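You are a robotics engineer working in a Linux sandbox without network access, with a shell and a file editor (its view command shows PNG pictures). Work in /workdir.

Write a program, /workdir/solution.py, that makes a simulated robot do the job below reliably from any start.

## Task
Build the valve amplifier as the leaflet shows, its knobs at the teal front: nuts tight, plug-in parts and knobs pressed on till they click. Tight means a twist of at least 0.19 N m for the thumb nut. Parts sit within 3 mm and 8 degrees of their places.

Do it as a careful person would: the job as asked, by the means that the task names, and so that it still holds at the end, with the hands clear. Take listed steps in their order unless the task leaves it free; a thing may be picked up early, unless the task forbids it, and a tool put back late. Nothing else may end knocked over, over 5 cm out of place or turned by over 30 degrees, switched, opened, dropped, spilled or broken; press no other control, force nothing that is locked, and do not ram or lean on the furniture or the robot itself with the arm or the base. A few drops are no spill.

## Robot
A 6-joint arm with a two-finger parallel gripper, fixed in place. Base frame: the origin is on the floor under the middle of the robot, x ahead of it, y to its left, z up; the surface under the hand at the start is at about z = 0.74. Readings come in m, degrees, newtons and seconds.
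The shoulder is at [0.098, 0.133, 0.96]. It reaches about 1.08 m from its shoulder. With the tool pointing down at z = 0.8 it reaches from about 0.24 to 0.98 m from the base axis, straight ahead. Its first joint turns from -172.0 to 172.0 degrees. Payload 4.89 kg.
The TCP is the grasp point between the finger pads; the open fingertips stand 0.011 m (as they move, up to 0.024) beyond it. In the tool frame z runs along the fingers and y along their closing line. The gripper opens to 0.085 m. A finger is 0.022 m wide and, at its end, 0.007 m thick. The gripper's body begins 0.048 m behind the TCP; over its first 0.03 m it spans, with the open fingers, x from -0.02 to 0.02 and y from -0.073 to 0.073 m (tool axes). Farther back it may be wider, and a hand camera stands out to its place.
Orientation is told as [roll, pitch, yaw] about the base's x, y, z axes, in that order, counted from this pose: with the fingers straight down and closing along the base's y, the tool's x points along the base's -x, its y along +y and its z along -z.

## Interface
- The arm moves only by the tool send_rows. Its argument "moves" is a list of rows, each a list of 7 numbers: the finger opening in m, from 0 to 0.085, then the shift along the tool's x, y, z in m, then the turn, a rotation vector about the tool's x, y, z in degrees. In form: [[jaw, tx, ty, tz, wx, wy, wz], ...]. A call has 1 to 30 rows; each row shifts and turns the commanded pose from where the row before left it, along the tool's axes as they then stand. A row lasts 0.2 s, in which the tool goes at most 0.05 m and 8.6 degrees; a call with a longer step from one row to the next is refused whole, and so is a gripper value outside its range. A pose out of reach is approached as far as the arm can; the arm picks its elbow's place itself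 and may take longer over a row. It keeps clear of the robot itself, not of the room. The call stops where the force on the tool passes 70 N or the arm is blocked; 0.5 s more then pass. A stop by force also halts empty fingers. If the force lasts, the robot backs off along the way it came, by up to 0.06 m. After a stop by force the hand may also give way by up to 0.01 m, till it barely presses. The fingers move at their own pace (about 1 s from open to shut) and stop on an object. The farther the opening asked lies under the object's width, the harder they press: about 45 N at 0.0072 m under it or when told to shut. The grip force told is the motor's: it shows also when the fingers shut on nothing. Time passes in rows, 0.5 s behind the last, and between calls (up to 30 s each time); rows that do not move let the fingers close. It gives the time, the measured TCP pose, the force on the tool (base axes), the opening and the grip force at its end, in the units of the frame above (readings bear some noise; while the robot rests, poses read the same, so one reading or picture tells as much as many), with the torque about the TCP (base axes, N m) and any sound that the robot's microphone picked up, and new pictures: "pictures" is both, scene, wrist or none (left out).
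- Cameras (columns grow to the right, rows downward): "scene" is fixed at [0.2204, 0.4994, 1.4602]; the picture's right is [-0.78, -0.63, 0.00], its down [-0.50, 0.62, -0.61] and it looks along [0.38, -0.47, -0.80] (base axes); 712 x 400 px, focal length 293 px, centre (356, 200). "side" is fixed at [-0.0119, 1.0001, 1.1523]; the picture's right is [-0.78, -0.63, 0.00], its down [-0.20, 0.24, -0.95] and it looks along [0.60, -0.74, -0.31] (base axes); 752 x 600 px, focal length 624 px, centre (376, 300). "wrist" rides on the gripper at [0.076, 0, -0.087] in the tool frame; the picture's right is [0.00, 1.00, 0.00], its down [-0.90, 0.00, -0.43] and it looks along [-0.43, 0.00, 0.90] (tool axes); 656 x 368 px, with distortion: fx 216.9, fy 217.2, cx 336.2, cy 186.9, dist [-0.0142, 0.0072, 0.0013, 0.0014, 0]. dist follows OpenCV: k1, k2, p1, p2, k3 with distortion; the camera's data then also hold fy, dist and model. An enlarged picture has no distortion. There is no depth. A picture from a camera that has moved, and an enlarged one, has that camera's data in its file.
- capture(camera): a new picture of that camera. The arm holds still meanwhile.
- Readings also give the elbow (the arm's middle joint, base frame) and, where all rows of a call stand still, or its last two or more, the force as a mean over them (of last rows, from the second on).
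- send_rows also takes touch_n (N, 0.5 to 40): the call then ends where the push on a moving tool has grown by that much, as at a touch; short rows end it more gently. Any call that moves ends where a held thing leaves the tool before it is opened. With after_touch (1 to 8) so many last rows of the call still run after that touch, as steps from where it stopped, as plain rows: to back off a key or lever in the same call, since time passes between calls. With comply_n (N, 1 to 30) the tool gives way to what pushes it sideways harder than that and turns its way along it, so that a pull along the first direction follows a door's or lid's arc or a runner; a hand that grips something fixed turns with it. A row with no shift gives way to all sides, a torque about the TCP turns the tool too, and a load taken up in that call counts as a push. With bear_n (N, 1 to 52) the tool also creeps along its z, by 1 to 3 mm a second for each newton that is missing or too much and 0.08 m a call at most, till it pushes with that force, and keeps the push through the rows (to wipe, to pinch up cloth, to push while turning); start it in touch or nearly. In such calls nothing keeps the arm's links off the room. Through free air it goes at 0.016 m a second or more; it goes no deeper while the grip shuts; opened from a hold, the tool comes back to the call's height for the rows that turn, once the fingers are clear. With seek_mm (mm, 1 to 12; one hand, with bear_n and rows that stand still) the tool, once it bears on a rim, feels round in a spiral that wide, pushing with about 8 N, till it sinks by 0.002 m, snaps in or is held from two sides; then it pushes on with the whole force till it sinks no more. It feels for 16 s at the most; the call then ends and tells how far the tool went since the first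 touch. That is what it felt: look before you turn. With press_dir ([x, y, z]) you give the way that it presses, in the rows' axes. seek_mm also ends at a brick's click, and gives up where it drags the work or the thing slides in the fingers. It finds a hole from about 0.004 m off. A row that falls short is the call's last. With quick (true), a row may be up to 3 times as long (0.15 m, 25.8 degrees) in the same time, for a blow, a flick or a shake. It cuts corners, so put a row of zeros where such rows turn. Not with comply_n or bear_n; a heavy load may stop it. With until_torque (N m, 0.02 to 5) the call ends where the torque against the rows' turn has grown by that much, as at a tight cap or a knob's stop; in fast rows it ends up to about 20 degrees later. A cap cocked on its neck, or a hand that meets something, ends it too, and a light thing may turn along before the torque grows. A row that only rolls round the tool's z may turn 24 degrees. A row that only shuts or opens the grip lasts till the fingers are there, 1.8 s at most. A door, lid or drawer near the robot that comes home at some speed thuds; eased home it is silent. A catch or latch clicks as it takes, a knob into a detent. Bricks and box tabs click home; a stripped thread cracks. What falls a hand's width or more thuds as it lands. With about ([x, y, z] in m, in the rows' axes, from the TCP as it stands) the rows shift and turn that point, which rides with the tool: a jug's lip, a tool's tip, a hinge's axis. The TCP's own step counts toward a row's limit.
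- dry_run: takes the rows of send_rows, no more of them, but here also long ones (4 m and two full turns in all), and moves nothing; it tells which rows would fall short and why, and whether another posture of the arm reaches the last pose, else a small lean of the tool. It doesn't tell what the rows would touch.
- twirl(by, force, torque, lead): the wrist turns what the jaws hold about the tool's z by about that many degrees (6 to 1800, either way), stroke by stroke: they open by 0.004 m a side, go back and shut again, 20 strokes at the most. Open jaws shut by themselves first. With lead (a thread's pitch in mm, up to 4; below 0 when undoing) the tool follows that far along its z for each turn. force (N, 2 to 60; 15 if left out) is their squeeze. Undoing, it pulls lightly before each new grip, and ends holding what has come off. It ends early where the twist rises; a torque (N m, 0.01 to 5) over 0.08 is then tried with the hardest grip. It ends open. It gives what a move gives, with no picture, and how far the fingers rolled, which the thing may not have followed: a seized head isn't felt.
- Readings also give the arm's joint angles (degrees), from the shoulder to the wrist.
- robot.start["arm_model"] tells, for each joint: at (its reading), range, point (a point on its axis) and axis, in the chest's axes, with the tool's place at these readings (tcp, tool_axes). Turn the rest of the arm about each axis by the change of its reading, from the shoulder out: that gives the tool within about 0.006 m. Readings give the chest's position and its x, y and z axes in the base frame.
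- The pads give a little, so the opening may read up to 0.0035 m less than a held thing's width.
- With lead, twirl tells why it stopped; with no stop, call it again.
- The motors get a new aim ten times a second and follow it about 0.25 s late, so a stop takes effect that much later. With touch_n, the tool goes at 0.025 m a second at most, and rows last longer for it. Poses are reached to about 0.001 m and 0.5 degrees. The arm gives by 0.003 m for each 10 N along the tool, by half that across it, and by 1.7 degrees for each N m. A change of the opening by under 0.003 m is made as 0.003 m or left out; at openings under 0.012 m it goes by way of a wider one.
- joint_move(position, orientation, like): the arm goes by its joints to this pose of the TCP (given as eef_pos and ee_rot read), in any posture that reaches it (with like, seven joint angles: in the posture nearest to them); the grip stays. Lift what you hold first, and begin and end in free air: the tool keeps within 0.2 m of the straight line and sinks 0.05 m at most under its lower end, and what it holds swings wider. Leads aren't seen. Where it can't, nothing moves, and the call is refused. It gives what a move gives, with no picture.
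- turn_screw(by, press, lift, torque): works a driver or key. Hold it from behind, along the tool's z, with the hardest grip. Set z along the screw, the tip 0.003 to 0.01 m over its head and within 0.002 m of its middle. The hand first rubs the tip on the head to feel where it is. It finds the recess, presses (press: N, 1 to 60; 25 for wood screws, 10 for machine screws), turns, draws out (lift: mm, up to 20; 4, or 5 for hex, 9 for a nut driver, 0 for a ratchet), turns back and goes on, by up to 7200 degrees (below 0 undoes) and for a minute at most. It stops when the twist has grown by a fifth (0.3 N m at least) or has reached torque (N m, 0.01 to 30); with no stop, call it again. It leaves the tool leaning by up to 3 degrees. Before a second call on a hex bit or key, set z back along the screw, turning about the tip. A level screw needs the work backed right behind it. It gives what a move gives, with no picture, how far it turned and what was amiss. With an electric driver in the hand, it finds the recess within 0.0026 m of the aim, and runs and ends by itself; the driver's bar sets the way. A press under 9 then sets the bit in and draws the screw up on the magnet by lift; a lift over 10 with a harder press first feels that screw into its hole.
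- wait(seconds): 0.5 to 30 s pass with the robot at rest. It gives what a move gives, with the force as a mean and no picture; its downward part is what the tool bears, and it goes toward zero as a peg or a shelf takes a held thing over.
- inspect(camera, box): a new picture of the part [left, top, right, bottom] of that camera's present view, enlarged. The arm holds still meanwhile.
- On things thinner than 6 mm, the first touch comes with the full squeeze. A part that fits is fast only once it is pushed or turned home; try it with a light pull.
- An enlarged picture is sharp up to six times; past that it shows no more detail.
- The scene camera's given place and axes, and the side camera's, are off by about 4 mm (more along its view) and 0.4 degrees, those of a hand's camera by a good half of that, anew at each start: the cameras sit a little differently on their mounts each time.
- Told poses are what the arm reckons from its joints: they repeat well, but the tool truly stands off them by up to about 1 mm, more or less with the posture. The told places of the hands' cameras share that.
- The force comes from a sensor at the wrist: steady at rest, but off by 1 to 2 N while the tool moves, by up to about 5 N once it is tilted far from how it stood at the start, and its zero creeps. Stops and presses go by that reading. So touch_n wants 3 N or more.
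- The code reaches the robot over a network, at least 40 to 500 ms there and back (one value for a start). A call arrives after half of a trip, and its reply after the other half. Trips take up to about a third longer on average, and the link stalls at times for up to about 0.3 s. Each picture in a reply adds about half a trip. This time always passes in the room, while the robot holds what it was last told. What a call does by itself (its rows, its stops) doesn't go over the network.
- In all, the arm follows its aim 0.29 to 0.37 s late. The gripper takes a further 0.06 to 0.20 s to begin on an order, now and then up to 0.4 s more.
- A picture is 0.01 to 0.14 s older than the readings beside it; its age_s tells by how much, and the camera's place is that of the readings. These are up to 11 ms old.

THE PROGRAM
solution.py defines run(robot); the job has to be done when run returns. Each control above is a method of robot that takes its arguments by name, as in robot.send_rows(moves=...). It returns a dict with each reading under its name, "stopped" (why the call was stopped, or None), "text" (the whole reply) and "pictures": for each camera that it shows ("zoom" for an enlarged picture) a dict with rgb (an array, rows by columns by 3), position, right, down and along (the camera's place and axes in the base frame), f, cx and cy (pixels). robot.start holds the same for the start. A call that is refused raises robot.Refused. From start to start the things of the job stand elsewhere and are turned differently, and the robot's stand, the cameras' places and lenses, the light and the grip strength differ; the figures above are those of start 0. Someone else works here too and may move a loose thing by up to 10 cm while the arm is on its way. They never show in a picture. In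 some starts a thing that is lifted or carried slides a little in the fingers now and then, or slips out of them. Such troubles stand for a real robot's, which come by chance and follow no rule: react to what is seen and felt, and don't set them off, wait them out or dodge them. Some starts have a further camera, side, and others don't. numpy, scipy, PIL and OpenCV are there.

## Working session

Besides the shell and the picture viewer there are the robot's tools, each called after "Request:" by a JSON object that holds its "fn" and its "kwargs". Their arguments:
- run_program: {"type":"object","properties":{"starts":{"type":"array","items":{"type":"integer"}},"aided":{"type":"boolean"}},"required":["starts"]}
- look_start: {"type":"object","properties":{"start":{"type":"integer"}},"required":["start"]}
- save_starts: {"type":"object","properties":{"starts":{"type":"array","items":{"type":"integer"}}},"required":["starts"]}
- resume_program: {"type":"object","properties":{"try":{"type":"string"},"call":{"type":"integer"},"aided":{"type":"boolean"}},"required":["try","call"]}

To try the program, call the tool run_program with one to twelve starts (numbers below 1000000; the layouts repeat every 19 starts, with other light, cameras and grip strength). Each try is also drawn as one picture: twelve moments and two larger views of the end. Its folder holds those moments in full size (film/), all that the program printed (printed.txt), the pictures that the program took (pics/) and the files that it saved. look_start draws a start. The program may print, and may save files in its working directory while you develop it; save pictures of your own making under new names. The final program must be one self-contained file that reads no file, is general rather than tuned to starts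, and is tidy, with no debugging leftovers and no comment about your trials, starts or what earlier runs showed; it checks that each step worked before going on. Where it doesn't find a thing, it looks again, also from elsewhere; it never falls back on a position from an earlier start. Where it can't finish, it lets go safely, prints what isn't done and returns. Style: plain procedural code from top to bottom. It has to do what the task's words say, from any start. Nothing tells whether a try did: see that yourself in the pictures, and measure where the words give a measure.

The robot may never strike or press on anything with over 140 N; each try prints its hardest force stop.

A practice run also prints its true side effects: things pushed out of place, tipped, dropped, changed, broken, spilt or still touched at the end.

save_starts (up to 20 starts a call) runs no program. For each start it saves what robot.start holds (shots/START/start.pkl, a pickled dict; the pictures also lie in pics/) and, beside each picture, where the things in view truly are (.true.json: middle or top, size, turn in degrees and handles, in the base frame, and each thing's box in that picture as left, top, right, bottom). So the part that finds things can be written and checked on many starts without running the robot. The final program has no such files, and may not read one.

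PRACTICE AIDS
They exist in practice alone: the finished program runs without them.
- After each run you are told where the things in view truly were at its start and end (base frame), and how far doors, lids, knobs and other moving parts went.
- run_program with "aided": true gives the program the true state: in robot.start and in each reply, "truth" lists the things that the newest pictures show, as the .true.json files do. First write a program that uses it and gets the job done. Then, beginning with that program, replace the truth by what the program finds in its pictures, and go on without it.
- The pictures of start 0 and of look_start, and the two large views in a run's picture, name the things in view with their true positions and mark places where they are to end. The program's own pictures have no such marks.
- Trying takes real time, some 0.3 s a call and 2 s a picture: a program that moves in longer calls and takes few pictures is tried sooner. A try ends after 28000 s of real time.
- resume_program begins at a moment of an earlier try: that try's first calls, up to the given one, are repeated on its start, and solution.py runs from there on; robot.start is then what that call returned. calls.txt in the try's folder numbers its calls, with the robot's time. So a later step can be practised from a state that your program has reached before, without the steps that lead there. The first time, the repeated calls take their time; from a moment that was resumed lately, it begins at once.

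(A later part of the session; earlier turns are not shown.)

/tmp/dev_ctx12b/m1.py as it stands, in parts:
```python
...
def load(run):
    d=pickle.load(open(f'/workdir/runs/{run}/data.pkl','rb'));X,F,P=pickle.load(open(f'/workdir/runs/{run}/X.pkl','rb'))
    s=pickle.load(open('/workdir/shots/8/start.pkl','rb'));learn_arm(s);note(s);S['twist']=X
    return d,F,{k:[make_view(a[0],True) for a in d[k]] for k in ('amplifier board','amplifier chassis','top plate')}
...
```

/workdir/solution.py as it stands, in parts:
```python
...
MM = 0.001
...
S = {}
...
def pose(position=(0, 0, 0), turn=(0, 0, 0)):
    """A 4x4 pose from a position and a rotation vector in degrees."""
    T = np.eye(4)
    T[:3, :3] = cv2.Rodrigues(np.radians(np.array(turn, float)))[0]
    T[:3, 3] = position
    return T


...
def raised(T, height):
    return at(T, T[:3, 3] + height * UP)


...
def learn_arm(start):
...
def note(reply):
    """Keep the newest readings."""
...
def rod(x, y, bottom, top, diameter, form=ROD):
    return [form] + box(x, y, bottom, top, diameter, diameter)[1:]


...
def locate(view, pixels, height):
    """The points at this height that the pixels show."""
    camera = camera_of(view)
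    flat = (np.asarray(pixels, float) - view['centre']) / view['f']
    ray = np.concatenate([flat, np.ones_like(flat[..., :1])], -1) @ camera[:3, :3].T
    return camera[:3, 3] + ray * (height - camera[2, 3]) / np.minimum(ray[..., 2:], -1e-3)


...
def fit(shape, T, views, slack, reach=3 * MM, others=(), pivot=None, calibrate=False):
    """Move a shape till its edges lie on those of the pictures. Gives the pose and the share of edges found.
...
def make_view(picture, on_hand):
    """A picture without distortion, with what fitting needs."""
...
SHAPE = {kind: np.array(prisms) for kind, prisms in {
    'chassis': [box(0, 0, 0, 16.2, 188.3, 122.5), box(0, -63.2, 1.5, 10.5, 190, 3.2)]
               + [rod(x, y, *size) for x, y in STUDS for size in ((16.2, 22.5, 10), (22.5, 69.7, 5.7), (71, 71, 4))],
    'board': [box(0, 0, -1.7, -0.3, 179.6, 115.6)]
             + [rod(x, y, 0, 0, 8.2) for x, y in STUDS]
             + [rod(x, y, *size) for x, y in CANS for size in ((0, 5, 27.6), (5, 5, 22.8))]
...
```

Request:
{"fn": "run_program", "kwargs": {"starts": [302,303,304,305,306,307,308,309,310,311,312,313]}}

```text
start 302: the program ran to its end; ended at 2516 s after 814 calls; force stops 0; side effects: none; picture: runs/039_start302/film.png
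truly, at the start (base frame, m): amplifier chassis middle [0.606, 0.34, 0.776], turned -90.0 degrees; amplifier board middle [0.638, 0.707, 0.773], turned 105.0 degrees; top plate middle [0.77, 0.293, 0.764], turned -95.0 degrees; spacer sleeve middle [0.804, 0.087, 0.757], turned -134.0 degrees; spacer sleeve middle [0.582, 0.207, 0.757], turned 83.0 degrees; spacer sleeve middle [0.898, 0.08, 0.757], turned 44.0 degrees; spacer sleeve middle [0.595, 0.516, 0.757], turned -23.0 degrees; transformer middle [0.435, 0.302, 0.754], turned 59.0 degrees; speaker relay middle [0.484, 0.371, 0.75], turned 139.0 degrees; finned regulator middle [0.471, 0.694, 0.748], turned 15.0 degrees; can capacitor middle [0.735, 0.485, 0.751], turned 172.0 degrees; can capacitor middle [0.405, 0.505, 0.751], turned 33.0 degrees; radio valve middle [0.685, 0.129, 0.779], turned -89.0 degrees; radio valve middle [0.686, 0.075, 0.779], turned -89.0 degrees; control knob middle [0.489, 0.435, 0.748], turned -124.0 degrees; control knob middle [0.657, 0.475, 0.748], turned -93.0 degrees
truly, at the end (base frame, m): amplifier chassis middle [0.607, 0.339, 0.776], turned -90.0 degrees; amplifier board middle [0.608, 0.339, 0.789], turned -90.0 degrees; top plate middle [0.609, 0.338, 0.809], turned -90.0 degrees; spacer sleeve middle [0.657, 0.42, 0.782], turned -37.0 degrees; spacer sleeve middle [0.56, 0.42, 0.782], turned -20.0 degrees; spacer sleeve middle [0.656, 0.258, 0.782], turned -77.0 degrees; spacer sleeve middle [0.56, 0.258, 0.782], turned -38.0 degrees; transformer middle [0.645, 0.339, 0.779], turned -90.0 degrees; speaker relay middle [0.599, 0.404, 0.778], turned -91.0 degrees; finned regulator middle [0.598, 0.274, 0.78], turned -90.0 degrees; can capacitor middle [0.641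, 0.389, 0.78], turned -179.0 degrees; can capacitor middle [0.641, 0.289, 0.78], turned -31.0 degrees; radio valve middle [0.607, 0.364, 0.802], turned -135.0 degrees; radio valve middle [0.607, 0.314, 0.802], turned -60.0 degrees; control knob middle [0.569, 0.34, 0.812], turned -66.0 degrees; control knob middle [0.569, 0.376, 0.812], turned -126.0 degrees
regulator: the regulator slipped out of the fingers
sleeve: the sleeve slipped out of the fingers
nut: the nut slipped out of the fingers
The amplifier is built.

start 303: the program ran to its end; ended at 1933 s after 709 calls; force stops 0; side effects: none; picture: runs/039_start303/film.png
truly, at the start (base frame, m): amplifier chassis middle [0.6, 0.296, 0.776], turned 178.0 degrees; amplifier board middle [0.774, 0.523, 0.78], turned -85.0 degrees; top plate middle [0.781, 0.313, 0.764], turned -88.0 degrees; spacer sleeve middle [0.772, -0.025, 0.757], turned -172.0 degrees; spacer sleeve middle [0.569, 0.184, 0.757], turned 7.0 degrees; spacer sleeve middle [0.431, 0.291, 0.757], turned 122.0 degrees; spacer sleeve middle [0.718, 0.023, 0.757], turned -145.0 degrees; transformer middle [0.632, 0.615, 0.754], turned 137.0 degrees; speaker relay middle [0.652, 0.452, 0.75], turned -60.0 degrees; finned regulator middle [0.429, 0.34, 0.748], turned 149.0 degrees; can capacitor middle [0.454, 0.42, 0.751], turned 78.0 degrees; can capacitor middle [0.692, 0.73, 0.751], turned 139.0 degrees; radio valve middle [0.705, 0.162, 0.779], turned -71.0 degrees; radio valve middle [0.723, 0.111, 0.779], turned -71.0 degrees; control knob middle [0.548, 0.469, 0.748], turned -108.0 degrees; control knob middle [0.52, 0.393, 0.748], turned -68.0 degrees
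truly, at the end (base frame, m): amplifier chassis middle [0.6, 0.297, 0.776], turned 178.0 degrees; amplifier board middle [0.601, 0.296, 0.789], turned 178.0 degrees; top plate middle [0.601, 0.297, 0.809], turned 178.0 degrees; spacer sleeve middle [0.518, 0.251, 0.782], turned -133.0 degrees; spacer sleeve middle [0.684, 0.34, 0.782], turned 5.0 degrees; spacer sleeve middle [0.522, 0.348, 0.782], turned 42.0 degrees; spacer sleeve middle [0.679, 0.245, 0.782], turned 129.0 degrees; transformer middle [0.599, 0.259, 0.779], turned 178.0 degrees; speaker relay middle [0.666, 0.303, 0.778], turned 178.0 degrees; finned regulator middle [0.536, 0.308, 0.78], turned -2.0 degrees; can capacitor middle [0.65, 0.261, 0.78], turned -30.0 degrees; can capacitor middle [0.55, 0.266, 0.78], turned -154.0 degrees; radio valve middle [0.626, 0.296, 0.802], turned 28.0 degrees; radio valve middle [0.576, 0.299, 0.802], turned -18.0 degrees; control knob middle [0.603, 0.335, 0.812], turned -158.0 degrees; control knob middle [0.639, 0.334, 0.812], turned -135.0 degrees
capacitor: the fingers did not close on the capacitor
The amplifier is built.

start 304: the program ran to its end; ended at 1806 s after 676 calls; force stops 0; side effects: none; picture: runs/039_start304/film.png
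truly, at the start (base frame, m): amplifier chassis middle [0.574, 0.376, 0.776], turned 90.0 degrees; amplifier board middle [0.797, 0.591, 0.78], turned -88.0 degrees; top plate middle [0.798, 0.335, 0.764], turned -91.0 degrees; spacer sleeve middle [0.45, 0.246, 0.757], turned 169.0 degrees; spacer sleeve middle [0.45, 0.086, 0.757], turned 165.0 degrees; spacer sleeve middle [0.764, 0.061, 0.757], turned -166.0 degrees; spacer sleeve middle [0.683, 0.308, 0.757], turned -131.0 degrees; transformer middle [0.551, 0.662, 0.754], turned -90.0 degrees; speaker relay middle [0.745, 0.464, 0.75], turned 85.0 degrees; finned regulator middle [0.437, 0.504, 0.748], turned 168.0 degrees; can capacitor middle [0.424, 0.414, 0.751], turned 148.0 degrees; can capacitor middle [0.622, 0.673, 0.751], turned -84.0 degrees; radio valve middle [0.726, 0.189, 0.779], turned -69.0 degrees; radio valve middle [0.745, 0.138, 0.779], turned -69.0 degrees; control knob middle [0.665, 0.543, 0.748], turned -57.0 degrees; control knob middle [0.535, 0.509, 0.748], turned -81.0 degrees
truly, at the end (base frame, m): amplifier chassis middle [0.574, 0.374, 0.776], turned 89.0 degrees; amplifier board middle [0.572, 0.375, 0.789], turned 89.0 degrees; top plate middle [0.572, 0.374, 0.809], turned 89.0 degrees; spacer sleeve middle [0.621, 0.455, 0.782], turned -176.0 degrees; spacer sleeve middle [0.523, 0.295, 0.782], turned -179.0 degrees; spacer sleeve middle [0.525, 0.456, 0.782], turned -137.0 degrees; spacer sleeve middle [0.619, 0.293, 0.782], turned 168.0 degrees; transformer middle [0.535, 0.376, 0.779], turned 89.0 degrees; speaker relay middle [0.58, 0.31, 0.778], turned 89.0 degrees; finned regulator middle [0.582, 0.44, 0.78], turned -91.0 degrees; can capacitor middle [0.538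, 0.325, 0.78], turned 151.0 degrees; can capacitor middle [0.54, 0.425, 0.78], turned -68.0 degrees; radio valve middle [0.572, 0.35, 0.802], turned 14.0 degrees; radio valve middle [0.573, 0.4, 0.802], turned -31.0 degrees; control knob middle [0.611, 0.41, 0.812], turned -53.0 degrees; control knob middle [0.611, 0.374, 0.812], turned -68.0 degrees
The amplifier is built.

start 305: the program ran to its end; ended at 2658 s after 1022 calls; force stops 0; side effects: none; picture: runs/039_start305/film.png
truly, at the start (base frame, m): amplifier chassis middle [0.552, -0.476, 0.776], turned 4.0 degrees; amplifier board middle [0.781, -0.766, 0.78], turned 170.0 degrees; top plate middle [0.481, -0.766, 0.764], turned -179.0 degrees; spacer sleeve middle [0.29, -0.851, 0.757], turned 4.0 degrees; spacer sleeve middle [0.607, -0.672, 0.757], turned 116.0 degrees; spacer sleeve middle [0.292, -0.666, 0.757], turned 150.0 degrees; spacer sleeve middle [0.459, -0.598, 0.757], turned 20.0 degrees; transformer middle [0.853, -0.615, 0.754], turned 137.0 degrees; speaker relay middle [0.492, -0.665, 0.75], turned 94.0 degrees; finned regulator middle [0.804, -0.538, 0.748], turned 137.0 degrees; can capacitor middle [0.529, -0.582, 0.751], turned -23.0 degrees; can capacitor middle [0.401, -0.485, 0.751], turned -129.0 degrees; radio valve middle [0.321, -0.793, 0.779], turned 150.0 degrees; radio valve middle [0.274, -0.765, 0.779], turned 150.0 degrees; control knob middle [0.594, -0.585, 0.748], turned 169.0 degrees; control knob middle [0.695, -0.628, 0.748], turned 75.0 degrees
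truly, at the end (base frame, m): amplifier chassis middle [0.558, -0.479, 0.776], turned 8.0 degrees; amplifier board middle [0.559, -0.477, 0.789], turned 8.0 degrees; top plate middle [0.559, -0.477, 0.809], turned 9.0 degrees; spacer sleeve middle [0.632, -0.419, 0.782], turned 102.0 degrees; spacer sleeve middle [0.645, -0.513, 0.782], turned 166.0 degrees; spacer sleeve middle [0.472, -0.441, 0.782], turned -147.0 degrees; spacer sleeve middle [0.485, -0.536, 0.782], turned -46.0 degrees; transformer middle [0.554, -0.44, 0.779], turned 8.0 degrees; speaker relay middle [0.496, -0.495, 0.778], turned 8.0 degrees; finned regulator middle [0.624, -0.477, 0.78], turned 8.0 degrees; can capacitor middle [0.505, -0.451, 0.78], turned -14.0 degrees; can capacitor middle [0.604, -0.437, 0.78], turned 38.0 degrees; radio valve middle [0.534, -0.482, 0.802], turned 144.0 degrees; radio valve middle [0.584, -0.475, 0.802], turned -172.0 degrees; control knob middle [0.529, -0.521, 0.812], turned 171.0 degrees; control knob middle [0.6, -0.511, 0.812], turned 103.0 degrees
transformer: the transformer is not where it was
nut: the nut slipped out of the fingers
nut: the fingers did not close on the nut
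nut: the fingers met something on the way to the nut
nut: the fingers met something on the way to the nut
nut: the nut is not where it was
nut: the fingers met something on the way to the nut
nut: the nut is not where it was
nut: the nut is not where it was
nut: the nut is not where it was
nut: the assembly has moved
The amplifier is built.

start 306: the program ran to its end; ended at 2349 s after 917 calls; force stops 0; side effects: none; picture: runs/039_start306/film.png
truly, at the start (base frame, m): amplifier chassis middle [0.593, 0.237, 0.776], turned -31.0 degrees; amplifier board middle [0.795, 0.413, 0.78], turned -90.0 degrees; top plate middle [0.792, 0.201, 0.764], turned -91.0 degrees; spacer sleeve middle [0.545, -0.005, 0.757], turned 75.0 degrees; spacer sleeve middle [0.664, 0.065, 0.757], turned -172.0 degrees; spacer sleeve middle [0.55, 0.052, 0.757], turned 12.0 degrees; spacer sleeve middle [0.581, -0.016, 0.757], turned 40.0 degrees; transformer middle [0.391, 0.34, 0.754], turned 144.0 degrees; speaker relay middle [0.682, 0.517, 0.75], turned -57.0 degrees; finned regulator middle [0.612, 0.502, 0.748], turned -145.0 degrees; can capacitor middle [0.516, 0.381, 0.751], turned 140.0 degrees; can capacitor middle [0.544, 0.503, 0.751], turned -135.0 degrees; radio valve middle [0.749, 0.062, 0.779], turned -59.0 degrees; radio valve middle [0.777, 0.016, 0.779], turned -59.0 degrees; control knob middle [0.7, 0.388, 0.748], turned -19.0 degrees; control knob middle [0.643, 0.385, 0.748], turned -80.0 degrees
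truly, at the end (base frame, m): amplifier chassis middle [0.593, 0.238, 0.776], turned -31.0 degrees; amplifier board middle [0.595, 0.239, 0.789], turned -31.0 degrees; top plate middle [0.595, 0.239, 0.809], turned -31.0 degrees; spacer sleeve middle [0.549, 0.321, 0.782], turned -178.0 degrees; spacer sleeve middle [0.5, 0.24, 0.782], turned -148.0 degrees; spacer sleeve middle [0.639, 0.156, 0.782], turned 69.0 degrees; spacer sleeve middle [0.689, 0.238, 0.782], turned 54.0 degrees; transformer middle [0.614, 0.271, 0.779], turned -31.0 degrees; speaker relay middle [0.535, 0.265, 0.778], turned -31.0 degrees; finned regulator middle [0.646, 0.198, 0.78], turned 149.0 degrees; can capacitor middle [0.569, 0.293, 0.78], turned 81.0 degrees; can capacitor middle [0.655, 0.242, 0.78], turned -160.0 degrees; radio valve middle [0.573, 0.251, 0.802], turned 14.0 degrees; radio valve middle [0.616, 0.226, 0.802], turned -31.0 degrees; control knob middle [0.575, 0.206, 0.812], turned -86.0 degrees; control knob middle [0.544, 0.224, 0.812], turned -84.0 degrees
transformer: the transformer slipped out of the fingers
regulator: the regulator slipped out of the fingers
regulator: the fingers did not close on the regulator
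nut: the nut slipped out of the fingers
The amplifier is built.

start 307: the program ran to its end; ended at 2106 s after 696 calls; force stops 0; side effects: none; picture: runs/039_start307/film.png
truly, at the start (base frame, m): amplifier chassis middle [0.536, -0.305, 0.776], turned -1.0 degrees; amplifier board middle [0.729, -0.068, 0.779], turned -86.0 degrees; top plate middle [0.719, -0.306, 0.764], turned -85.0 degrees; spacer sleeve middle [0.406, -0.319, 0.757], turned 28.0 degrees; spacer sleeve middle [0.574, -0.567, 0.757], turned -91.0 degrees; spacer sleeve middle [0.566, -0.527, 0.757], turned -114.0 degrees; spacer sleeve middle [0.467, -0.454, 0.757], turned -179.0 degrees; transformer middle [0.545, 0.026, 0.754], turned 155.0 degrees; speaker relay middle [0.632, 0.032, 0.75], turned -29.0 degrees; finned regulator middle [0.485, -0.049, 0.748], turned 78.0 degrees; can capacitor middle [0.361, -0.106, 0.751], turned -151.0 degrees; can capacitor middle [0.542, -0.413, 0.751], turned 73.0 degrees; radio valve middle [0.725, -0.526, 0.779], turned -59.0 degrees; radio valve middle [0.753, -0.573, 0.779], turned -59.0 degrees; control knob middle [0.582, -0.136, 0.748], turned -102.0 degrees; control knob middle [0.452, -0.204, 0.748], turned -88.0 degrees
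truly, at the end (base frame, m): amplifier chassis middle [0.536, -0.304, 0.776], turned -1.0 degrees; amplifier board middle [0.536, -0.303, 0.789], turned -1.0 degrees; top plate middle [0.538, -0.301, 0.809], turned -1.0 degrees; spacer sleeve middle [0.455, -0.349, 0.782], turned 53.0 degrees; spacer sleeve middle [0.618, -0.255, 0.782], turned -48.0 degrees; spacer sleeve middle [0.456, -0.253, 0.782], turned -68.0 degrees; spacer sleeve middle [0.617, -0.351, 0.782], turned -165.0 degrees; transformer middle [0.537, -0.266, 0.779], turned -1.0 degrees; speaker relay middle [0.471, -0.311, 0.778], turned -1.0 degrees; finned regulator middle [0.601, -0.312, 0.779], turned 180.0 degrees; can capacitor middle [0.586, -0.27, 0.779], turned -116.0 degrees; can capacitor middle [0.486, -0.269, 0.779], turned 108.0 degrees; radio valve middle [0.511, -0.303, 0.802], turned -76.0 degrees; radio valve middle [0.561, -0.304, 0.802], turned 14.0 degrees; control knob middle [0.536, -0.342, 0.812], turned -73.0 degrees; control knob middle [0.5, -0.341, 0.812], turned -66.0 degrees
valve: the valve is not where it was
The amplifier is built.

start 308: the program ran to its end; ended at 3101 s after 1067 calls; force stops 0; side effects: none; picture: runs/039_start308/film.png
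truly, at the start (base frame, m): amplifier chassis middle [0.486, 0.464, 0.776], turned -49.0 degrees; amplifier board middle [0.444, 0.742, 0.78], turned -43.0 degrees; top plate middle [0.607, 0.568, 0.764], turned -48.0 degrees; spacer sleeve middle [0.702, 0.399, 0.757], turned 156.0 degrees; spacer sleeve middle [0.683, 0.287, 0.757], turned -30.0 degrees; spacer sleeve middle [0.371, 0.364, 0.757], turned -62.0 degrees; spacer sleeve middle [0.647, 0.15, 0.757], turned 50.0 degrees; transformer middle [0.203, 0.729, 0.754], turned -131.0 degrees; speaker relay middle [0.157, 0.597, 0.75], turned -18.0 degrees; finned regulator middle [0.313, 0.663, 0.748], turned 79.0 degrees; can capacitor middle [0.196, 0.518, 0.751], turned -97.0 degrees; can capacitor middle [0.255, 0.361, 0.751], turned 125.0 degrees; radio valve middle [0.73, 0.436, 0.779], turned -33.0 degrees; radio valve middle [0.775, 0.407, 0.779], turned -33.0 degrees; control knob middle [0.249, 0.51, 0.748], turned -45.0 degrees; control knob middle [0.313, 0.464, 0.748], turned -22.0 degrees
truly, at the end (base frame, m): amplifier chassis middle [0.485, 0.463, 0.776], turned -50.0 degrees; amplifier board middle [0.486, 0.463, 0.789], turned -50.0 degrees; top plate middle [0.487, 0.464, 0.809], turned -50.0 degrees; spacer sleeve middle [0.502, 0.372, 0.782], turned 167.0 degrees; spacer sleeve middle [0.471, 0.556, 0.782], turned 2.0 degrees; spacer sleeve middle [0.398, 0.494, 0.782], turned -102.0 degrees; spacer sleeve middle [0.576, 0.433, 0.782], turned 35.0 degrees; transformer middle [0.514, 0.487, 0.779], turned -50.0 degrees; speaker relay middle [0.437, 0.507, 0.778], turned -50.0 degrees; finned regulator middle [0.521, 0.408, 0.78], turned 130.0 degrees; can capacitor middle [0.544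, 0.446, 0.78], turned -169.0 degrees; can capacitor middle [0.479, 0.523, 0.78], turned -105.0 degrees; radio valve middle [0.73, 0.436, 0.779], turned -33.0 degrees; radio valve middle [0.775, 0.407, 0.779], turned -33.0 degrees; control knob middle [0.249, 0.51, 0.748], turned -45.0 degrees; control knob middle [0.313, 0.464, 0.748], turned -22.0 degrees
nut: the nut slipped out of the fingers
nut: the nut did not run down tight
nut: the nut did not run down tight
nut: the nut did not run down tight
nut: the nut did not run down tight
nut: the nut does not go home
nut: the nut slipped out of the fingers
nut: the fingers did not close on the nut
nut: the nut does not go home
nut: the nut does not go home
nut: the nut does not go home
nut: the nut does not go home
nut: the nut does not go home
nut: the nut does not go home
Not done: nut, nut, valve, valve, knob, knob, knob

start 309: the program ran to its end; ended at 1771 s after 672 calls; force stops 0; side effects: none; picture: runs/039_start309/film.png
truly, at the start (base frame, m): amplifier chassis middle [0.454, 0.322, 0.776], turned -92.0 degrees; amplifier board middle [0.673, 0.509, 0.78], turned -94.0 degrees; top plate middle [0.735, 0.304, 0.764], turned -90.0 degrees; spacer sleeve middle [0.605, 0.342, 0.757], turned 89.0 degrees; spacer sleeve middle [0.539, -0.002, 0.757], turned -166.0 degrees; spacer sleeve middle [0.556, 0.275, 0.757], turned 136.0 degrees; spacer sleeve middle [0.632, 0.118, 0.757], turned -133.0 degrees; transformer middle [0.657, 0.653, 0.754], turned 112.0 degrees; speaker relay middle [0.446, 0.634, 0.75], turned -59.0 degrees; finned regulator middle [0.442, 0.57, 0.748], turned 38.0 degrees; can capacitor middle [0.606, 0.233, 0.751], turned 157.0 degrees; can capacitor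 middle [0.57, 0.422, 0.751], turned 36.0 degrees; radio valve middle [0.776, 0.127, 0.779], turned -124.0 degrees; radio valve middle [0.746, 0.082, 0.779], turned -124.0 degrees; control knob middle [0.557, 0.535, 0.748], turned -89.0 degrees; control knob middle [0.447, 0.471, 0.748], turned -123.0 degrees
truly, at the end (base frame, m): amplifier chassis middle [0.453, 0.323, 0.776], turned -92.0 degrees; amplifier board middle [0.454, 0.323, 0.789], turned -92.0 degrees; top plate middle [0.455, 0.323, 0.809], turned -93.0 degrees; spacer sleeve middle [0.403, 0.244, 0.782], turned 94.0 degrees; spacer sleeve middle [0.499, 0.24, 0.782], turned -4.0 degrees; spacer sleeve middle [0.41, 0.406, 0.782], turned -117.0 degrees; spacer sleeve middle [0.506, 0.402, 0.782], turned -108.0 degrees; transformer middle [0.491, 0.321, 0.779], turned -92.0 degrees; speaker relay middle [0.448, 0.388, 0.778], turned -93.0 degrees; finned regulator middle [0.443, 0.258, 0.78], turned 88.0 degrees; can capacitor middle [0.49, 0.371, 0.78], turned -130.0 degrees; can capacitor middle [0.485, 0.271, 0.78], turned -42.0 degrees; radio valve middle [0.454, 0.348, 0.802], turned -138.0 degrees; radio valve middle [0.452, 0.298, 0.802], turned -92.0 degrees; control knob middle [0.415, 0.324, 0.812], turned -47.0 degrees; control knob middle [0.417, 0.36, 0.812], turned -142.0 degrees
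The amplifier is built.

start 310: the program ran to its end; ended at 2062 s after 731 calls; force stops 0; side effects: none; picture: runs/039_start310/film.png
truly, at the start (base frame, m): amplifier chassis middle [0.512, 0.5, 0.776], turned 94.0 degrees; amplifier board middle [0.761, 0.608, 0.78], turned -88.0 degrees; top plate middle [0.762, 0.398, 0.764], turned -89.0 degrees; spacer sleeve middle [0.619, 0.423, 0.757], turned -167.0 degrees; spacer sleeve middle [0.528, 0.158, 0.757], turned 176.0 degrees; spacer sleeve middle [0.611, 0.313, 0.757], turned 53.0 degrees; spacer sleeve middle [0.831, 0.243, 0.757], turned -96.0 degrees; transformer middle [0.393, 0.662, 0.754], turned 4.0 degrees; speaker relay middle [0.709, 0.781, 0.75], turned -169.0 degrees; finned regulator middle [0.481, 0.73, 0.748], turned 144.0 degrees; can capacitor middle [0.597, 0.363, 0.751], turned 156.0 degrees; can capacitor middle [0.615, 0.679, 0.751], turned 45.0 degrees; radio valve middle [0.769, 0.225, 0.779], turned -117.0 degrees; radio valve middle [0.745, 0.177, 0.779], turned -117.0 degrees; control knob middle [0.671, 0.586, 0.748], turned -62.0 degrees; control knob middle [0.644, 0.528, 0.748], turned -63.0 degrees
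truly, at the end (base frame, m): amplifier chassis middle [0.51, 0.498, 0.776], turned 94.0 degrees; amplifier board middle [0.508, 0.497, 0.789], turned 94.0 degrees; top plate middle [0.508, 0.498, 0.809], turned 94.0 degrees; spacer sleeve middle [0.562, 0.42, 0.782], turned 137.0 degrees; spacer sleeve middle [0.466, 0.414, 0.782], turned -157.0 degrees; spacer sleeve middle [0.551, 0.583, 0.782], turned 72.0 degrees; spacer sleeve middle [0.456, 0.576, 0.782], turned -18.0 degrees; transformer middle [0.471, 0.495, 0.779], turned 94.0 degrees; speaker relay middle [0.521, 0.433, 0.778], turned 94.0 degrees; finned regulator middle [0.512, 0.563, 0.78], turned 94.0 degrees; can capacitor middle [0.478, 0.445, 0.78], turned -140.0 degrees; can capacitor middle [0.472, 0.545, 0.78], turned 94.0 degrees; radio valve middle [0.511, 0.472, 0.802], turned -131.0 degrees; radio valve middle [0.507, 0.522, 0.802], turned -86.0 degrees; control knob middle [0.544, 0.536, 0.812], turned -46.0 degrees; control knob middle [0.549, 0.464, 0.812], turned -77.0 degrees
capacitor: the fingers did not close on the capacitor
The amplifier is built.

start 311: the program ran to its end; ended at 1875 s after 696 calls; force stops 0; side effects: none; picture: runs/039_start311/film.png
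truly, at the start (base frame, m): amplifier chassis middle [0.416, 0.284, 0.776], turned -93.0 degrees; amplifier board middle [0.701, 0.715, 0.774], turned -93.0 degrees; top plate middle [0.785, 0.304, 0.764], turned -90.0 degrees; spacer sleeve middle [0.57, 0.463, 0.757], turned -8.0 degrees; spacer sleeve middle [0.648, 0.125, 0.757], turned -49.0 degrees; spacer sleeve middle [0.761, 0.045, 0.757], turned 5.0 degrees; spacer sleeve middle [0.857, 0.093, 0.757], turned 9.0 degrees; transformer middle [0.459, 0.533, 0.754], turned 76.0 degrees; speaker relay middle [0.512, 0.627, 0.75], turned -102.0 degrees; finned regulator middle [0.673, 0.484, 0.748], turned 1.0 degrees; can capacitor middle [0.617, 0.414, 0.751], turned 102.0 degrees; can capacitor middle [0.681, 0.39, 0.751], turned 168.0 degrees; radio valve middle [0.739, 0.155, 0.779], turned -101.0 degrees; radio valve middle [0.728, 0.102, 0.779], turned -101.0 degrees; control knob middle [0.53, 0.393, 0.748], turned -67.0 degrees; control knob middle [0.719, 0.44, 0.748], turned -59.0 degrees
truly, at the end (base frame, m): amplifier chassis middle [0.416, 0.284, 0.776], turned -93.0 degrees; amplifier board middle [0.417, 0.285, 0.789], turned -93.0 degrees; top plate middle [0.419, 0.285, 0.809], turned -93.0 degrees; spacer sleeve middle [0.374, 0.368, 0.782], turned 63.0 degrees; spacer sleeve middle [0.365, 0.207, 0.782], turned -25.0 degrees; spacer sleeve middle [0.47, 0.363, 0.782], turned 119.0 degrees; spacer sleeve middle [0.46, 0.201, 0.782], turned 77.0 degrees; transformer middle [0.454, 0.283, 0.779], turned -93.0 degrees; speaker relay middle [0.412, 0.351, 0.778], turned -93.0 degrees; finned regulator middle [0.405, 0.221, 0.78], turned -93.0 degrees; can capacitor middle [0.453,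 0.333, 0.78], turned 28.0 degrees; can capacitor middle [0.447, 0.233, 0.78], turned 175.0 degrees; radio valve middle [0.418, 0.31, 0.802], turned -138.0 degrees; radio valve middle [0.415, 0.26, 0.802], turned -63.0 degrees; control knob middle [0.381, 0.323, 0.812], turned -85.0 degrees; control knob middle [0.376, 0.252, 0.812], turned -40.0 degrees
The amplifier is built.

start 312: the program ran to its end; ended at 1900 s after 715 calls; force stops 0; side effects: none; picture: runs/039_start312/film.png
truly, at the start (base frame, m): amplifier chassis middle [0.556, 0.29, 0.776], turned -90.0 degrees; amplifier board middle [0.722, 0.46, 0.78], turned -85.0 degrees; top plate middle [0.735, 0.254, 0.764], turned -90.0 degrees; spacer sleeve middle [0.649, 0.319, 0.757], turned 2.0 degrees; spacer sleeve middle [0.511, 0.167, 0.757], turned -176.0 degrees; spacer sleeve middle [0.451, 0.364, 0.757], turned -145.0 degrees; spacer sleeve middle [0.458, 0.193, 0.757], turned -23.0 degrees; transformer middle [0.58, 0.532, 0.754], turned -85.0 degrees; speaker relay middle [0.329, 0.439, 0.75], turned -174.0 degrees; finned regulator middle [0.496, 0.62, 0.748], turned -142.0 degrees; can capacitor middle [0.643, 0.616, 0.751], turned 54.0 degrees; can capacitor middle [0.427, 0.421, 0.751], turned -41.0 degrees; radio valve middle [0.692, 0.069, 0.779], turned -95.0 degrees; radio valve middle [0.687, 0.016, 0.779], turned -95.0 degrees; control knob middle [0.607, 0.427, 0.748], turned -88.0 degrees; control knob middle [0.552, 0.468, 0.748], turned -69.0 degrees
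truly, at the end (base frame, m): amplifier chassis middle [0.556, 0.29, 0.776], turned -90.0 degrees; amplifier board middle [0.557, 0.29, 0.789], turned -91.0 degrees; top plate middle [0.557, 0.29, 0.809], turned -91.0 degrees; spacer sleeve middle [0.51, 0.372, 0.782], turned -25.0 degrees; spacer sleeve middle [0.509, 0.209, 0.782], turned 124.0 degrees; spacer sleeve middle [0.604, 0.209, 0.782], turned 154.0 degrees; spacer sleeve middle [0.606, 0.371, 0.782], turned -7.0 degrees; transformer middle [0.594, 0.29, 0.779], turned -91.0 degrees; speaker relay middle [0.549, 0.356, 0.778], turned -91.0 degrees; finned regulator middle [0.547, 0.226, 0.78], turned 89.0 degrees; can capacitor middle [0.589, 0.24, 0.78], turned -28.0 degrees; can capacitor middle [0.591, 0.34, 0.78], turned 83.0 degrees; radio valve middle [0.556, 0.315, 0.802], turned -136.0 degrees; radio valve middle [0.556, 0.265, 0.802], turned -60.0 degrees; control knob middle [0.519, 0.327, 0.812], turned -122.0 degrees; control knob middle [0.518, 0.291, 0.812], turned -25.0 degrees
capacitor: the capacitor slipped out of the fingers
The amplifier is built.

start 313: the program ran to its end; ended at 2010 s after 705 calls; force stops 0; side effects: none; picture: runs/039_start313/film.png
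truly, at the start (base frame, m): amplifier chassis middle [0.625, 0.385, 0.776], turned -77.0 degrees; amplifier board middle [0.835, 0.572, 0.78], turned -90.0 degrees; top plate middle [0.835, 0.354, 0.764], turned -90.0 degrees; spacer sleeve middle [0.485, 0.347, 0.757], turned -25.0 degrees; spacer sleeve middle [0.738, 0.351, 0.757], turned -60.0 degrees; spacer sleeve middle [0.745, 0.404, 0.757], turned 25.0 degrees; spacer sleeve middle [0.741, 0.146, 0.757], turned 178.0 degrees; transformer middle [0.705, 0.682, 0.754], turned 69.0 degrees; speaker relay middle [0.471, 0.425, 0.75], turned 143.0 degrees; finned regulator middle [0.795, 0.713, 0.748], turned -1.0 degrees; can capacitor middle [0.494, 0.52, 0.751], turned 59.0 degrees; can capacitor middle [0.497, 0.654, 0.751], turned -48.0 degrees; radio valve middle [0.798, 0.224, 0.779], turned -89.0 degrees; radio valve middle [0.799, 0.17, 0.779], turned -89.0 degrees; control knob middle [0.674, 0.604, 0.748], turned -111.0 degrees; control knob middle [0.749, 0.523, 0.748], turned -82.0 degrees
truly, at the end (base frame, m): amplifier chassis middle [0.625, 0.385, 0.776], turned -77.0 degrees; amplifier board middle [0.627, 0.386, 0.789], turned -77.0 degrees; top plate middle [0.627, 0.386, 0.809], turned -77.0 degrees; spacer sleeve middle [0.656, 0.475, 0.782], turned -25.0 degrees; spacer sleeve middle [0.562, 0.454, 0.782], turned -79.0 degrees; spacer sleeve middle [0.597, 0.296, 0.782], turned 66.0 degrees; spacer sleeve middle [0.691, 0.317, 0.782], turned 143.0 degrees; transformer middle [0.663, 0.395, 0.779], turned -77.0 degrees; speaker relay middle [0.604, 0.448, 0.778], turned -77.0 degrees; finned regulator middle [0.633, 0.321, 0.78], turned -77.0 degrees; can capacitor middle [0.648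, 0.442, 0.78], turned 50.0 degrees; can capacitor middle [0.67, 0.345, 0.78], turned 176.0 degrees; radio valve middle [0.621, 0.411, 0.802], turned -123.0 degrees; radio valve middle [0.632, 0.362, 0.802], turned -62.0 degrees; control knob middle [0.597, 0.343, 0.812], turned -84.0 degrees; control knob middle [0.581, 0.413, 0.812], turned -63.0 degrees
The amplifier is built.
```

```bash
cd /workdir; cp solution.py /tmp/solution_final_039.py; cp -r dev /tmp/dev_039; ls runs/039_start308 runs/039_start308/film; ls runs/039_start308/pics | wc -l; python3 -c "
from PIL import Image
print(Image.open('/workdir/runs/039_start308/film.png').size)"; grep -n "twirl" runs/039_start308/calls.txt | cut -c1-160 | head -70
```

```text
runs/039_start308:
calls.txt
film
film.png
pics
printed.txt
solution.py

runs/039_start308/film:
00_0s.png
01_72s.png
02_151s.png
03_251s.png
04_397s.png
05_621s.png
06_1073s.png
07_1332s.png
08_1683s.png
09_2080s.png
10_2571s.png
11_3101s.png
650
(1280, 1000)
436:436 944.6 s twirl
439:439 981.1 s twirl
442:442 1016.9 s twirl
445:445 1053.0 s twirl
448:448 1060.2 s twirl
485:485 1149.8 s twirl
520:520 1259.3 s twirl
523:523 1295.9 s twirl
526:526 1331.8 s twirl
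529:529 1376.1 s twirl
558:558 1466.7 s twirl
561:561 1503.2 s twirl
564:564 1540.2 s twirl
567:567 1576.3 s twirl
570:570 1598.3 s twirl
574:574 1616.6 s twirl
578:578 1632.9 s twirl
582:582 1649.1 s twirl
586:586 1665.3 s twirl
590:590 1681.7 s twirl
594:594 1698.2 s twirl
598:598 1715.0 s twirl
635:635 1807.1 s twirl
639:639 1824.3 s twirl
643:643 1840.9 s twirl
647:647 1858.0 s twirl
651:651 1874.8 s twirl
655:655 1891.5 s twirl
659:659 1908.0 s twirl
663:663 1924.6 s twirl
667:667 1941.5 s twirl
671:671 1958.2 s twirl
675:675 1975.1 s twirl
679:679 1991.5 s twirl
715:715 2080.1 s twirl
719:719 2096.8 s twirl
723:723 2113.4 s twirl
727:727 2130.3 s twirl
731:731 2147.4 s twirl
735:735 2163.9 s twirl
739:739 2180.6 s twirl
743:743 2197.2 s twirl
747:747 2213.8 s twirl
751:751 2230.7 s twirl
755:755 2247.6 s twirl
759:759 2264.4 s twirl
```

View /workdir/runs/039_start308/film.png

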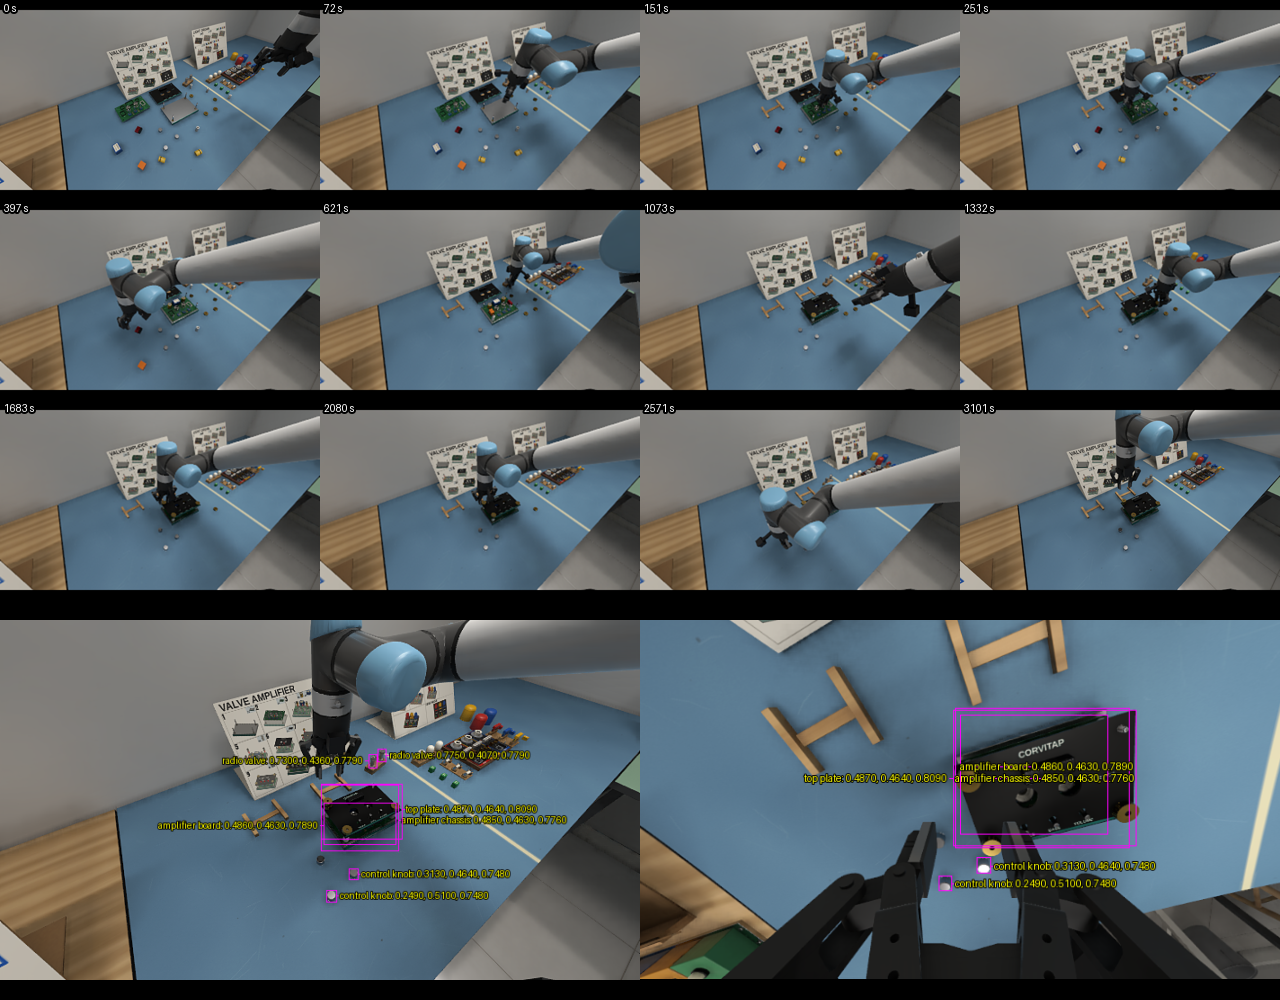

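```bash
cd /workdir; ls -la --time-style=+%H:%M runs/039_start*/printed.txt runs/039_start*/calls.txt | awk '{print $6,$7}' | tr '\n' ';' | cut -c1-900; echo; cat > /tmp/nutpics.py <<'EOF'
import glob,cv2,numpy as np,json,sys
def zooms(run):
    L=[l.split() for l in open(f'/workdir/runs/{run}/calls.txt')]
    calls=[int(l[0]) for l in L if 'inspect' in l]
    fs=sorted(glob.glob(f'/workdir/runs/{run}/pics/*_zoom.png'),key=lambda f:int(f.split('/')[-1].split('_')[0]))
    z=dict(zip(calls,fs)); names={int(l[0]):l[3] for l in L if l and l[0].isdigit()}
    return [(c,z[c]) for c in calls if names.get(c-3)=='twirl'],z
if __name__=='__main__':
    ims=[]
    n,z=zooms('039_start308')
    print([c for c,_ in n])
    for c,f in n[:6]+n[12:14]:
        im=cv2.resize(cv2.imread(f),(320,320)); cv2.putText(im,str(c),(3,15),0,0.5,(0,255,255),1); ims.append(im)
    cv2.imwrite('/tmp/m.png',np.vstack([np.hstack(ims[:4]),np.hstack(ims[4:8])]))
EOF
python3 /tmp/nutpics.py
```

```text
00:00 runs/039_start302/calls.txt;05:13 runs/039_start302/printed.txt;00:00 runs/039_start303/calls.txt;05:02 runs/039_start303/printed.txt;00:00 runs/039_start304/calls.txt;04:59 runs/039_start304/printed.txt;00:00 runs/039_start305/calls.txt;05:24 runs/039_start305/printed.txt;00:00 runs/039_start306/calls.txt;05:11 runs/039_start306/printed.txt;00:00 runs/039_start307/calls.txt;05:06 runs/039_start307/printed.txt;00:00 runs/039_start308/calls.txt;05:43 runs/039_start308/printed.txt;00:00 runs/039_start309/calls.txt;04:59 runs/039_start309/printed.txt;00:00 runs/039_start310/calls.txt;05:05 runs/039_start310/printed.txt;00:00 runs/039_start311/calls.txt;05:01 runs/039_start311/printed.txt;00:00 runs/039_start312/calls.txt;05:00 runs/039_start312/printed.txt;00:00 runs/039_start313/calls.txt;05:03 runs/039_start313/printed.txt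;

[488, 532, 573, 577, 581, 585, 589, 593, 597, 638, 642, 646, 650, 654, 658, 662, 666, 670, 674, 678, 718, 722, 726, 730, 734, 738, 742, 746, 750, 754, 758]
```

View /tmp/m.png

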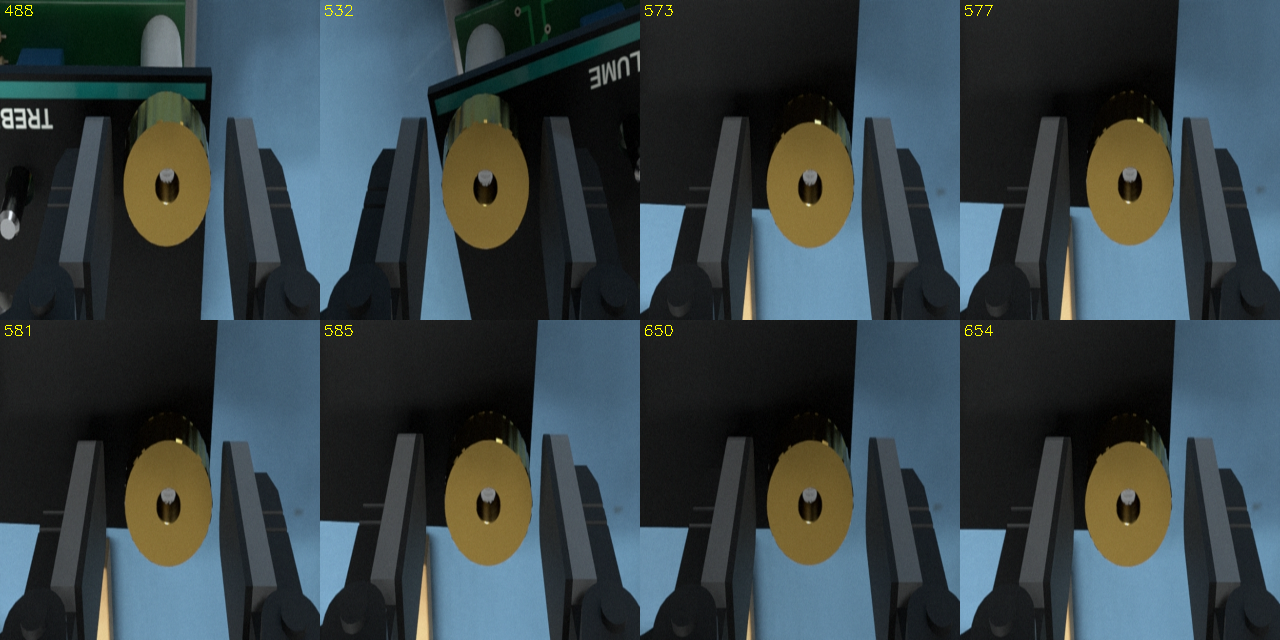

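```bash
cd /workdir; grep -h " nut [01]\.[0-9]* <" runs/03[38]_start*/log.txt | awk '{print $4, $7}' | sed 's/|.*//' | sort -n | awk '{printf "%s/%s ", $1,$2}'; echo; cat > /tmp/nutfit.py <<'EOF'
import os,sys,json,glob
exec(open('/workdir/solution.py').read())
exec(open('/tmp/nutpics.py').read().split("if __name__")[0])
np.set_printoptions(precision=2,suppress=True,linewidth=200)
TOP=np.array([rod(0,0,13.6,13.6,24.4),rod(0,0,13.6,13.6,6.8)])
import pickle
d=pickle.load(open(glob.glob('/workdir/runs/01[12]_start0/data.pkl')[0],'rb'))
S.update(twist=np.eye(4),table=0.74);learn_arm(d['start']);note(d['start'])
for run in sys.argv[1:]:
    n,z=zooms(run); out=[]
    for c,f in n[:8]:
        j=json.load(open(f[:-3]+'json')); j['rgb']=cv2.imread(f)[...,::-1].copy()
        S['reply']={'width':0.032}
        v=make_view(j,True)
        m=((v['rgb'][...,0]>1.6*v['rgb'][...,2].astype(float))&(v['rgb'][...,0]>60)).astype(np.uint8)
        m=cv2.morphologyEx(m,cv2.MORPH_OPEN,np.ones((15,15)))
        p=locate(v,np.array(v['rgb'].shape[1::-1])/2,0.808)
        G=pose((p[0],p[1],0.801))
        G=fit(SHAPE['nut'],G,[v],(3,3,0.01,0.3,0.3,0),4*MM)[0]
        G=fit(TOP,G,[v],(1,1,0.01,0.3,0.3,0),2*MM)[0]
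        r=[]
        for shape in (SHAPE['nut'],TOP):
            T,s=fit(shape,G,[v],(0.3,0.3,5,1,1,0)); 
            T2,s2=fit(shape,raised(G,-4*MM),[v],(0.3,0.3,5,1,1,0))
            r.append(f'{s:.2f}/{(T[2,3]-G[2,3])/MM:.1f}({s2:.2f}/{(T2[2,3]-G[2,3])/MM+4:.1f})')
        out.append(f'{c}: '+' '.join(r))
    print(run[-3:],' | '.join(out),flush=True)
EOF
OMP_NUM_THREADS=1 python3 /tmp/nutfit.py 039_start308 039_start302 039_start303 039_start304 039_start305 039_start306 039_start307 039_start309 039_start310 039_start311 039_start312 039_start313
```

```text
nut/-455.3 nut/-479.4 nut/-499.2 nut/-499.4 nut/-499.7 nut/-509.9 nut/-551.6 nut/-567.2 nut/-567.9 nut/-619.1 nut/-619.5 nut/-627.1 nut/-627.5 nut/-637.0 nut/-641.8 nut/-645.5 nut/-651.6 nut/-658.9 nut/-684.8 nut/-686.3 nut/-732.1 nut/-732.5 nut/-821.9 nut/-823.9 nut/-835.6 nut/-835.7 nut/-837.5 nut/-862.4 nut/114.3 nut/118.0 nut/125.2 nut/143.5 nut/145.3 nut/147.1 nut/162.5 nut/164.0 nut/173.2 nut/181.1 nut/190.0 nut/194.0 nut/196.0 nut/196.2 nut/200.7 nut/205.0 nut/205.3 nut/206.9 nut/213.7 nut/217.8 nut/227.0 nut/228.0 nut/228.5 nut/240.7 nut/241.4 nut/255.8 nut/257.1 nut/263.2 nut/269.8 nut/274.9 nut/284.1 nut/306.0 nut/312.0 nut/314.0 nut/314.4 nut/316.4 nut/317.3 nut/342.1 nut/346.6 nut/353.4 nut/358.5 nut/367.8 nut/37.1 nut/405.3 nut/409.0 nut/410.3 nut/412.8 nut/505.9 nut/541.4 nut/542.5 nut/79.3 nut/79.7 nut/80.7 nut/81.5 nut/81.6 nut/93.7 nut/94.5 nut/95.3 nut/97.3 0.46/-0.2 0.59/0.1 0.68/-0.1 0.72/0.5 0.73/-2.2 0.76/1.6 0.77/1.7 0.78/-0.0 0.79/1.0 0.80/0.0 0.80/0.8 0.81/0.8 0.81/1.6 0.81/2.0 0.82/0.8 0.83/-0.3 0.83/0.5 0.83/0.8 0.83/1.1 0.84/-0.1 0.84/-0.4 0.84/1.0 0.84/1.2 0.85/-0.0 0.85/0.2 0.85/0.5 0.85/0.7 0.86/-2.3 0.86/0.1 0.86/0.8 0.86/0.9 0.87/0.1 0.87/0.1 0.87/0.2 0.87/0.6 0.88/-0.4 0.88/0.2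 0.88/0.4 0.88/0.5 0.88/0.7 0.88/0.9 0.88/1.0 0.88/1.1 0.89/0.4 0.89/0.7 0.89/1.1 0.90/-0.0 0.90/0.3 0.90/0.5 0.90/0.6 0.91/-0.0 0.91/-0.1 0.91/0.3 0.91/0.3 0.91/0.5 0.92/0.1 0.92/0.7 0.92/0.8 0.93/0.2 0.93/1.3 0.94/-0.7 0.95/0.7 0.96/0.2 
308 488: 0.85/0.7(0.85/4.7) 0.93/0.6(0.93/4.6) | 532: 0.76/1.0(0.75/5.0) 0.87/0.7(0.84/4.7) | 573: 0.74/0.5(0.73/4.5) 0.90/0.5(0.88/4.4) | 577: 0.77/0.5(0.77/4.5) 0.87/0.5(0.89/4.4) | 581: 0.79/0.5(0.79/4.5) 0.90/0.5(0.90/4.4) | 585: 0.74/0.5(0.74/4.4) 0.87/0.5(0.87/4.4) | 589: 0.74/0.5(0.72/4.4) 0.88/0.5(0.89/4.4) | 593: 0.73/0.5(0.73/4.5) 0.87/0.5(0.87/4.4)
302 528: 0.59/-0.9(0.60/3.1) 0.56/-0.5(0.57/3.4) | 569: 0.61/-0.9(0.62/3.1) 0.57/-0.4(0.57/3.6) | 610: 0.70/-1.0(0.70/3.0) 0.63/-0.7(0.65/3.3) | 684: 0.60/-0.6(0.60/3.4) 0.64/-0.4(0.68/3.6) | 688: 0.57/-0.9(0.57/3.1) 0.53/-0.5(0.54/3.4)
303 466: 0.78/-0.7(0.78/3.2) 0.93/-0.5(0.93/3.5) | 504: 0.87/-0.7(0.87/3.3) 0.94/-0.5(0.94/3.4) | 545: 0.76/-0.6(0.78/3.4) 0.92/-0.4(0.92/3.6) | 586: 0.88/-0.3(0.88/3.7) 0.94/-0.2(0.94/3.8)
304 433: 0.58/1.4(0.58/5.4) 0.61/1.2(0.61/5.1) | 471: 0.60/1.8(0.59/5.8) 0.57/1.3(0.57/5.3) | 512: 0.57/1.8(0.57/5.8) 0.56/1.3(0.56/5.3) | 553: 0.56/1.7(0.57/5.7) 0.54/1.3(0.53/5.2)
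305 493: 0.45/1.2(0.43/5.2) 0.39/0.8(0.39/4.8) | 531: 0.52/1.3(0.52/5.3) 0.38/0.8(0.39/4.8) | 572: 0.44/1.5(0.45/5.5) 0.36/1.4(0.37/5.3) | 899: 0.51/1.6(0.52/5.6) 0.38/1.1(0.46/5.1)
306 589: 0.79/-0.7(0.79/3.3) 0.97/-0.6(0.97/3.4) | 630: 0.77/-0.6(0.76/3.3) 0.98/-0.5(0.98/3.4) | 713: 0.78/-0.4(0.78/3.6) 0.92/-0.4(0.90/3.6) | 794: 0.80/-0.6(0.80/3.4) 0.98/-0.3(0.98/3.6)
307 425: 0.57/-1.3(0.57/2.7) 0.59/-0.8(0.53/3.1) | 466: 0.42/-1.1(0.42/2.9) 0.46/-0.8(0.47/3.1) | 507: 0.51/-0.5(0.50/3.5) 0.48/-0.3(0.50/3.6) | 548: 0.46/-1.0(0.44/3.0) 0.46/-0.8(0.49/3.2)
309 429: 0.86/1.2(0.86/5.2) 0.93/1.0(0.93/5.0) | 467: 0.85/1.1(0.85/5.1) 0.95/0.9(0.95/4.9) | 508: 0.84/0.8(0.84/4.8) 0.95/0.8(0.95/4.8) | 549: 0.77/1.0(0.77/5.0) 0.93/0.9(0.93/4.8)
310 485: 0.56/1.5(0.57/5.5) 0.61/1.2(0.61/5.1) | 523: 0.62/1.7(0.63/5.7) 0.59/1.2(0.59/5.1) | 564: 0.56/1.5(0.57/5.5) 0.60/1.3(0.60/5.3) | 605: 0.56/1.6(0.56/5.6) 0.59/1.2(0.58/5.2)
311 447: 0.83/0.7(0.84/4.7) 0.95/0.6(0.95/4.6) | 488: 0.89/0.8(0.89/4.8) 0.97/0.8(0.97/4.7) | 529: 0.82/0.7(0.81/4.6) 0.92/0.6(0.91/4.5) | 570: 0.81/0.5(0.81/4.5) 0.95/0.5(0.95/4.5)
312 472: 0.70/-0.4(0.69/3.6) 0.82/-0.4(0.80/3.5) | 510: 0.74/-0.5(0.77/3.5) 0.84/-0.4(0.82/3.6) | 551: 0.76/-0.5(0.77/3.5) 0.88/-0.4(0.86/3.6) | 592: 0.68/-0.5(0.68/3.5) 0.77/-0.2(0.76/3.7)
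313 462: 0.51/1.7(0.44/5.4) 0.50/1.4(0.51/5.3) | 500: 0.56/2.0(0.52/5.9) 0.37/1.5(0.36/5.5) | 541: 0.56/1.8(0.56/5.8) 0.45/1.3(0.43/5.3) | 582: 0.53/1.8(0.52/5.8) 0.45/1.3(0.44/5.3)
```

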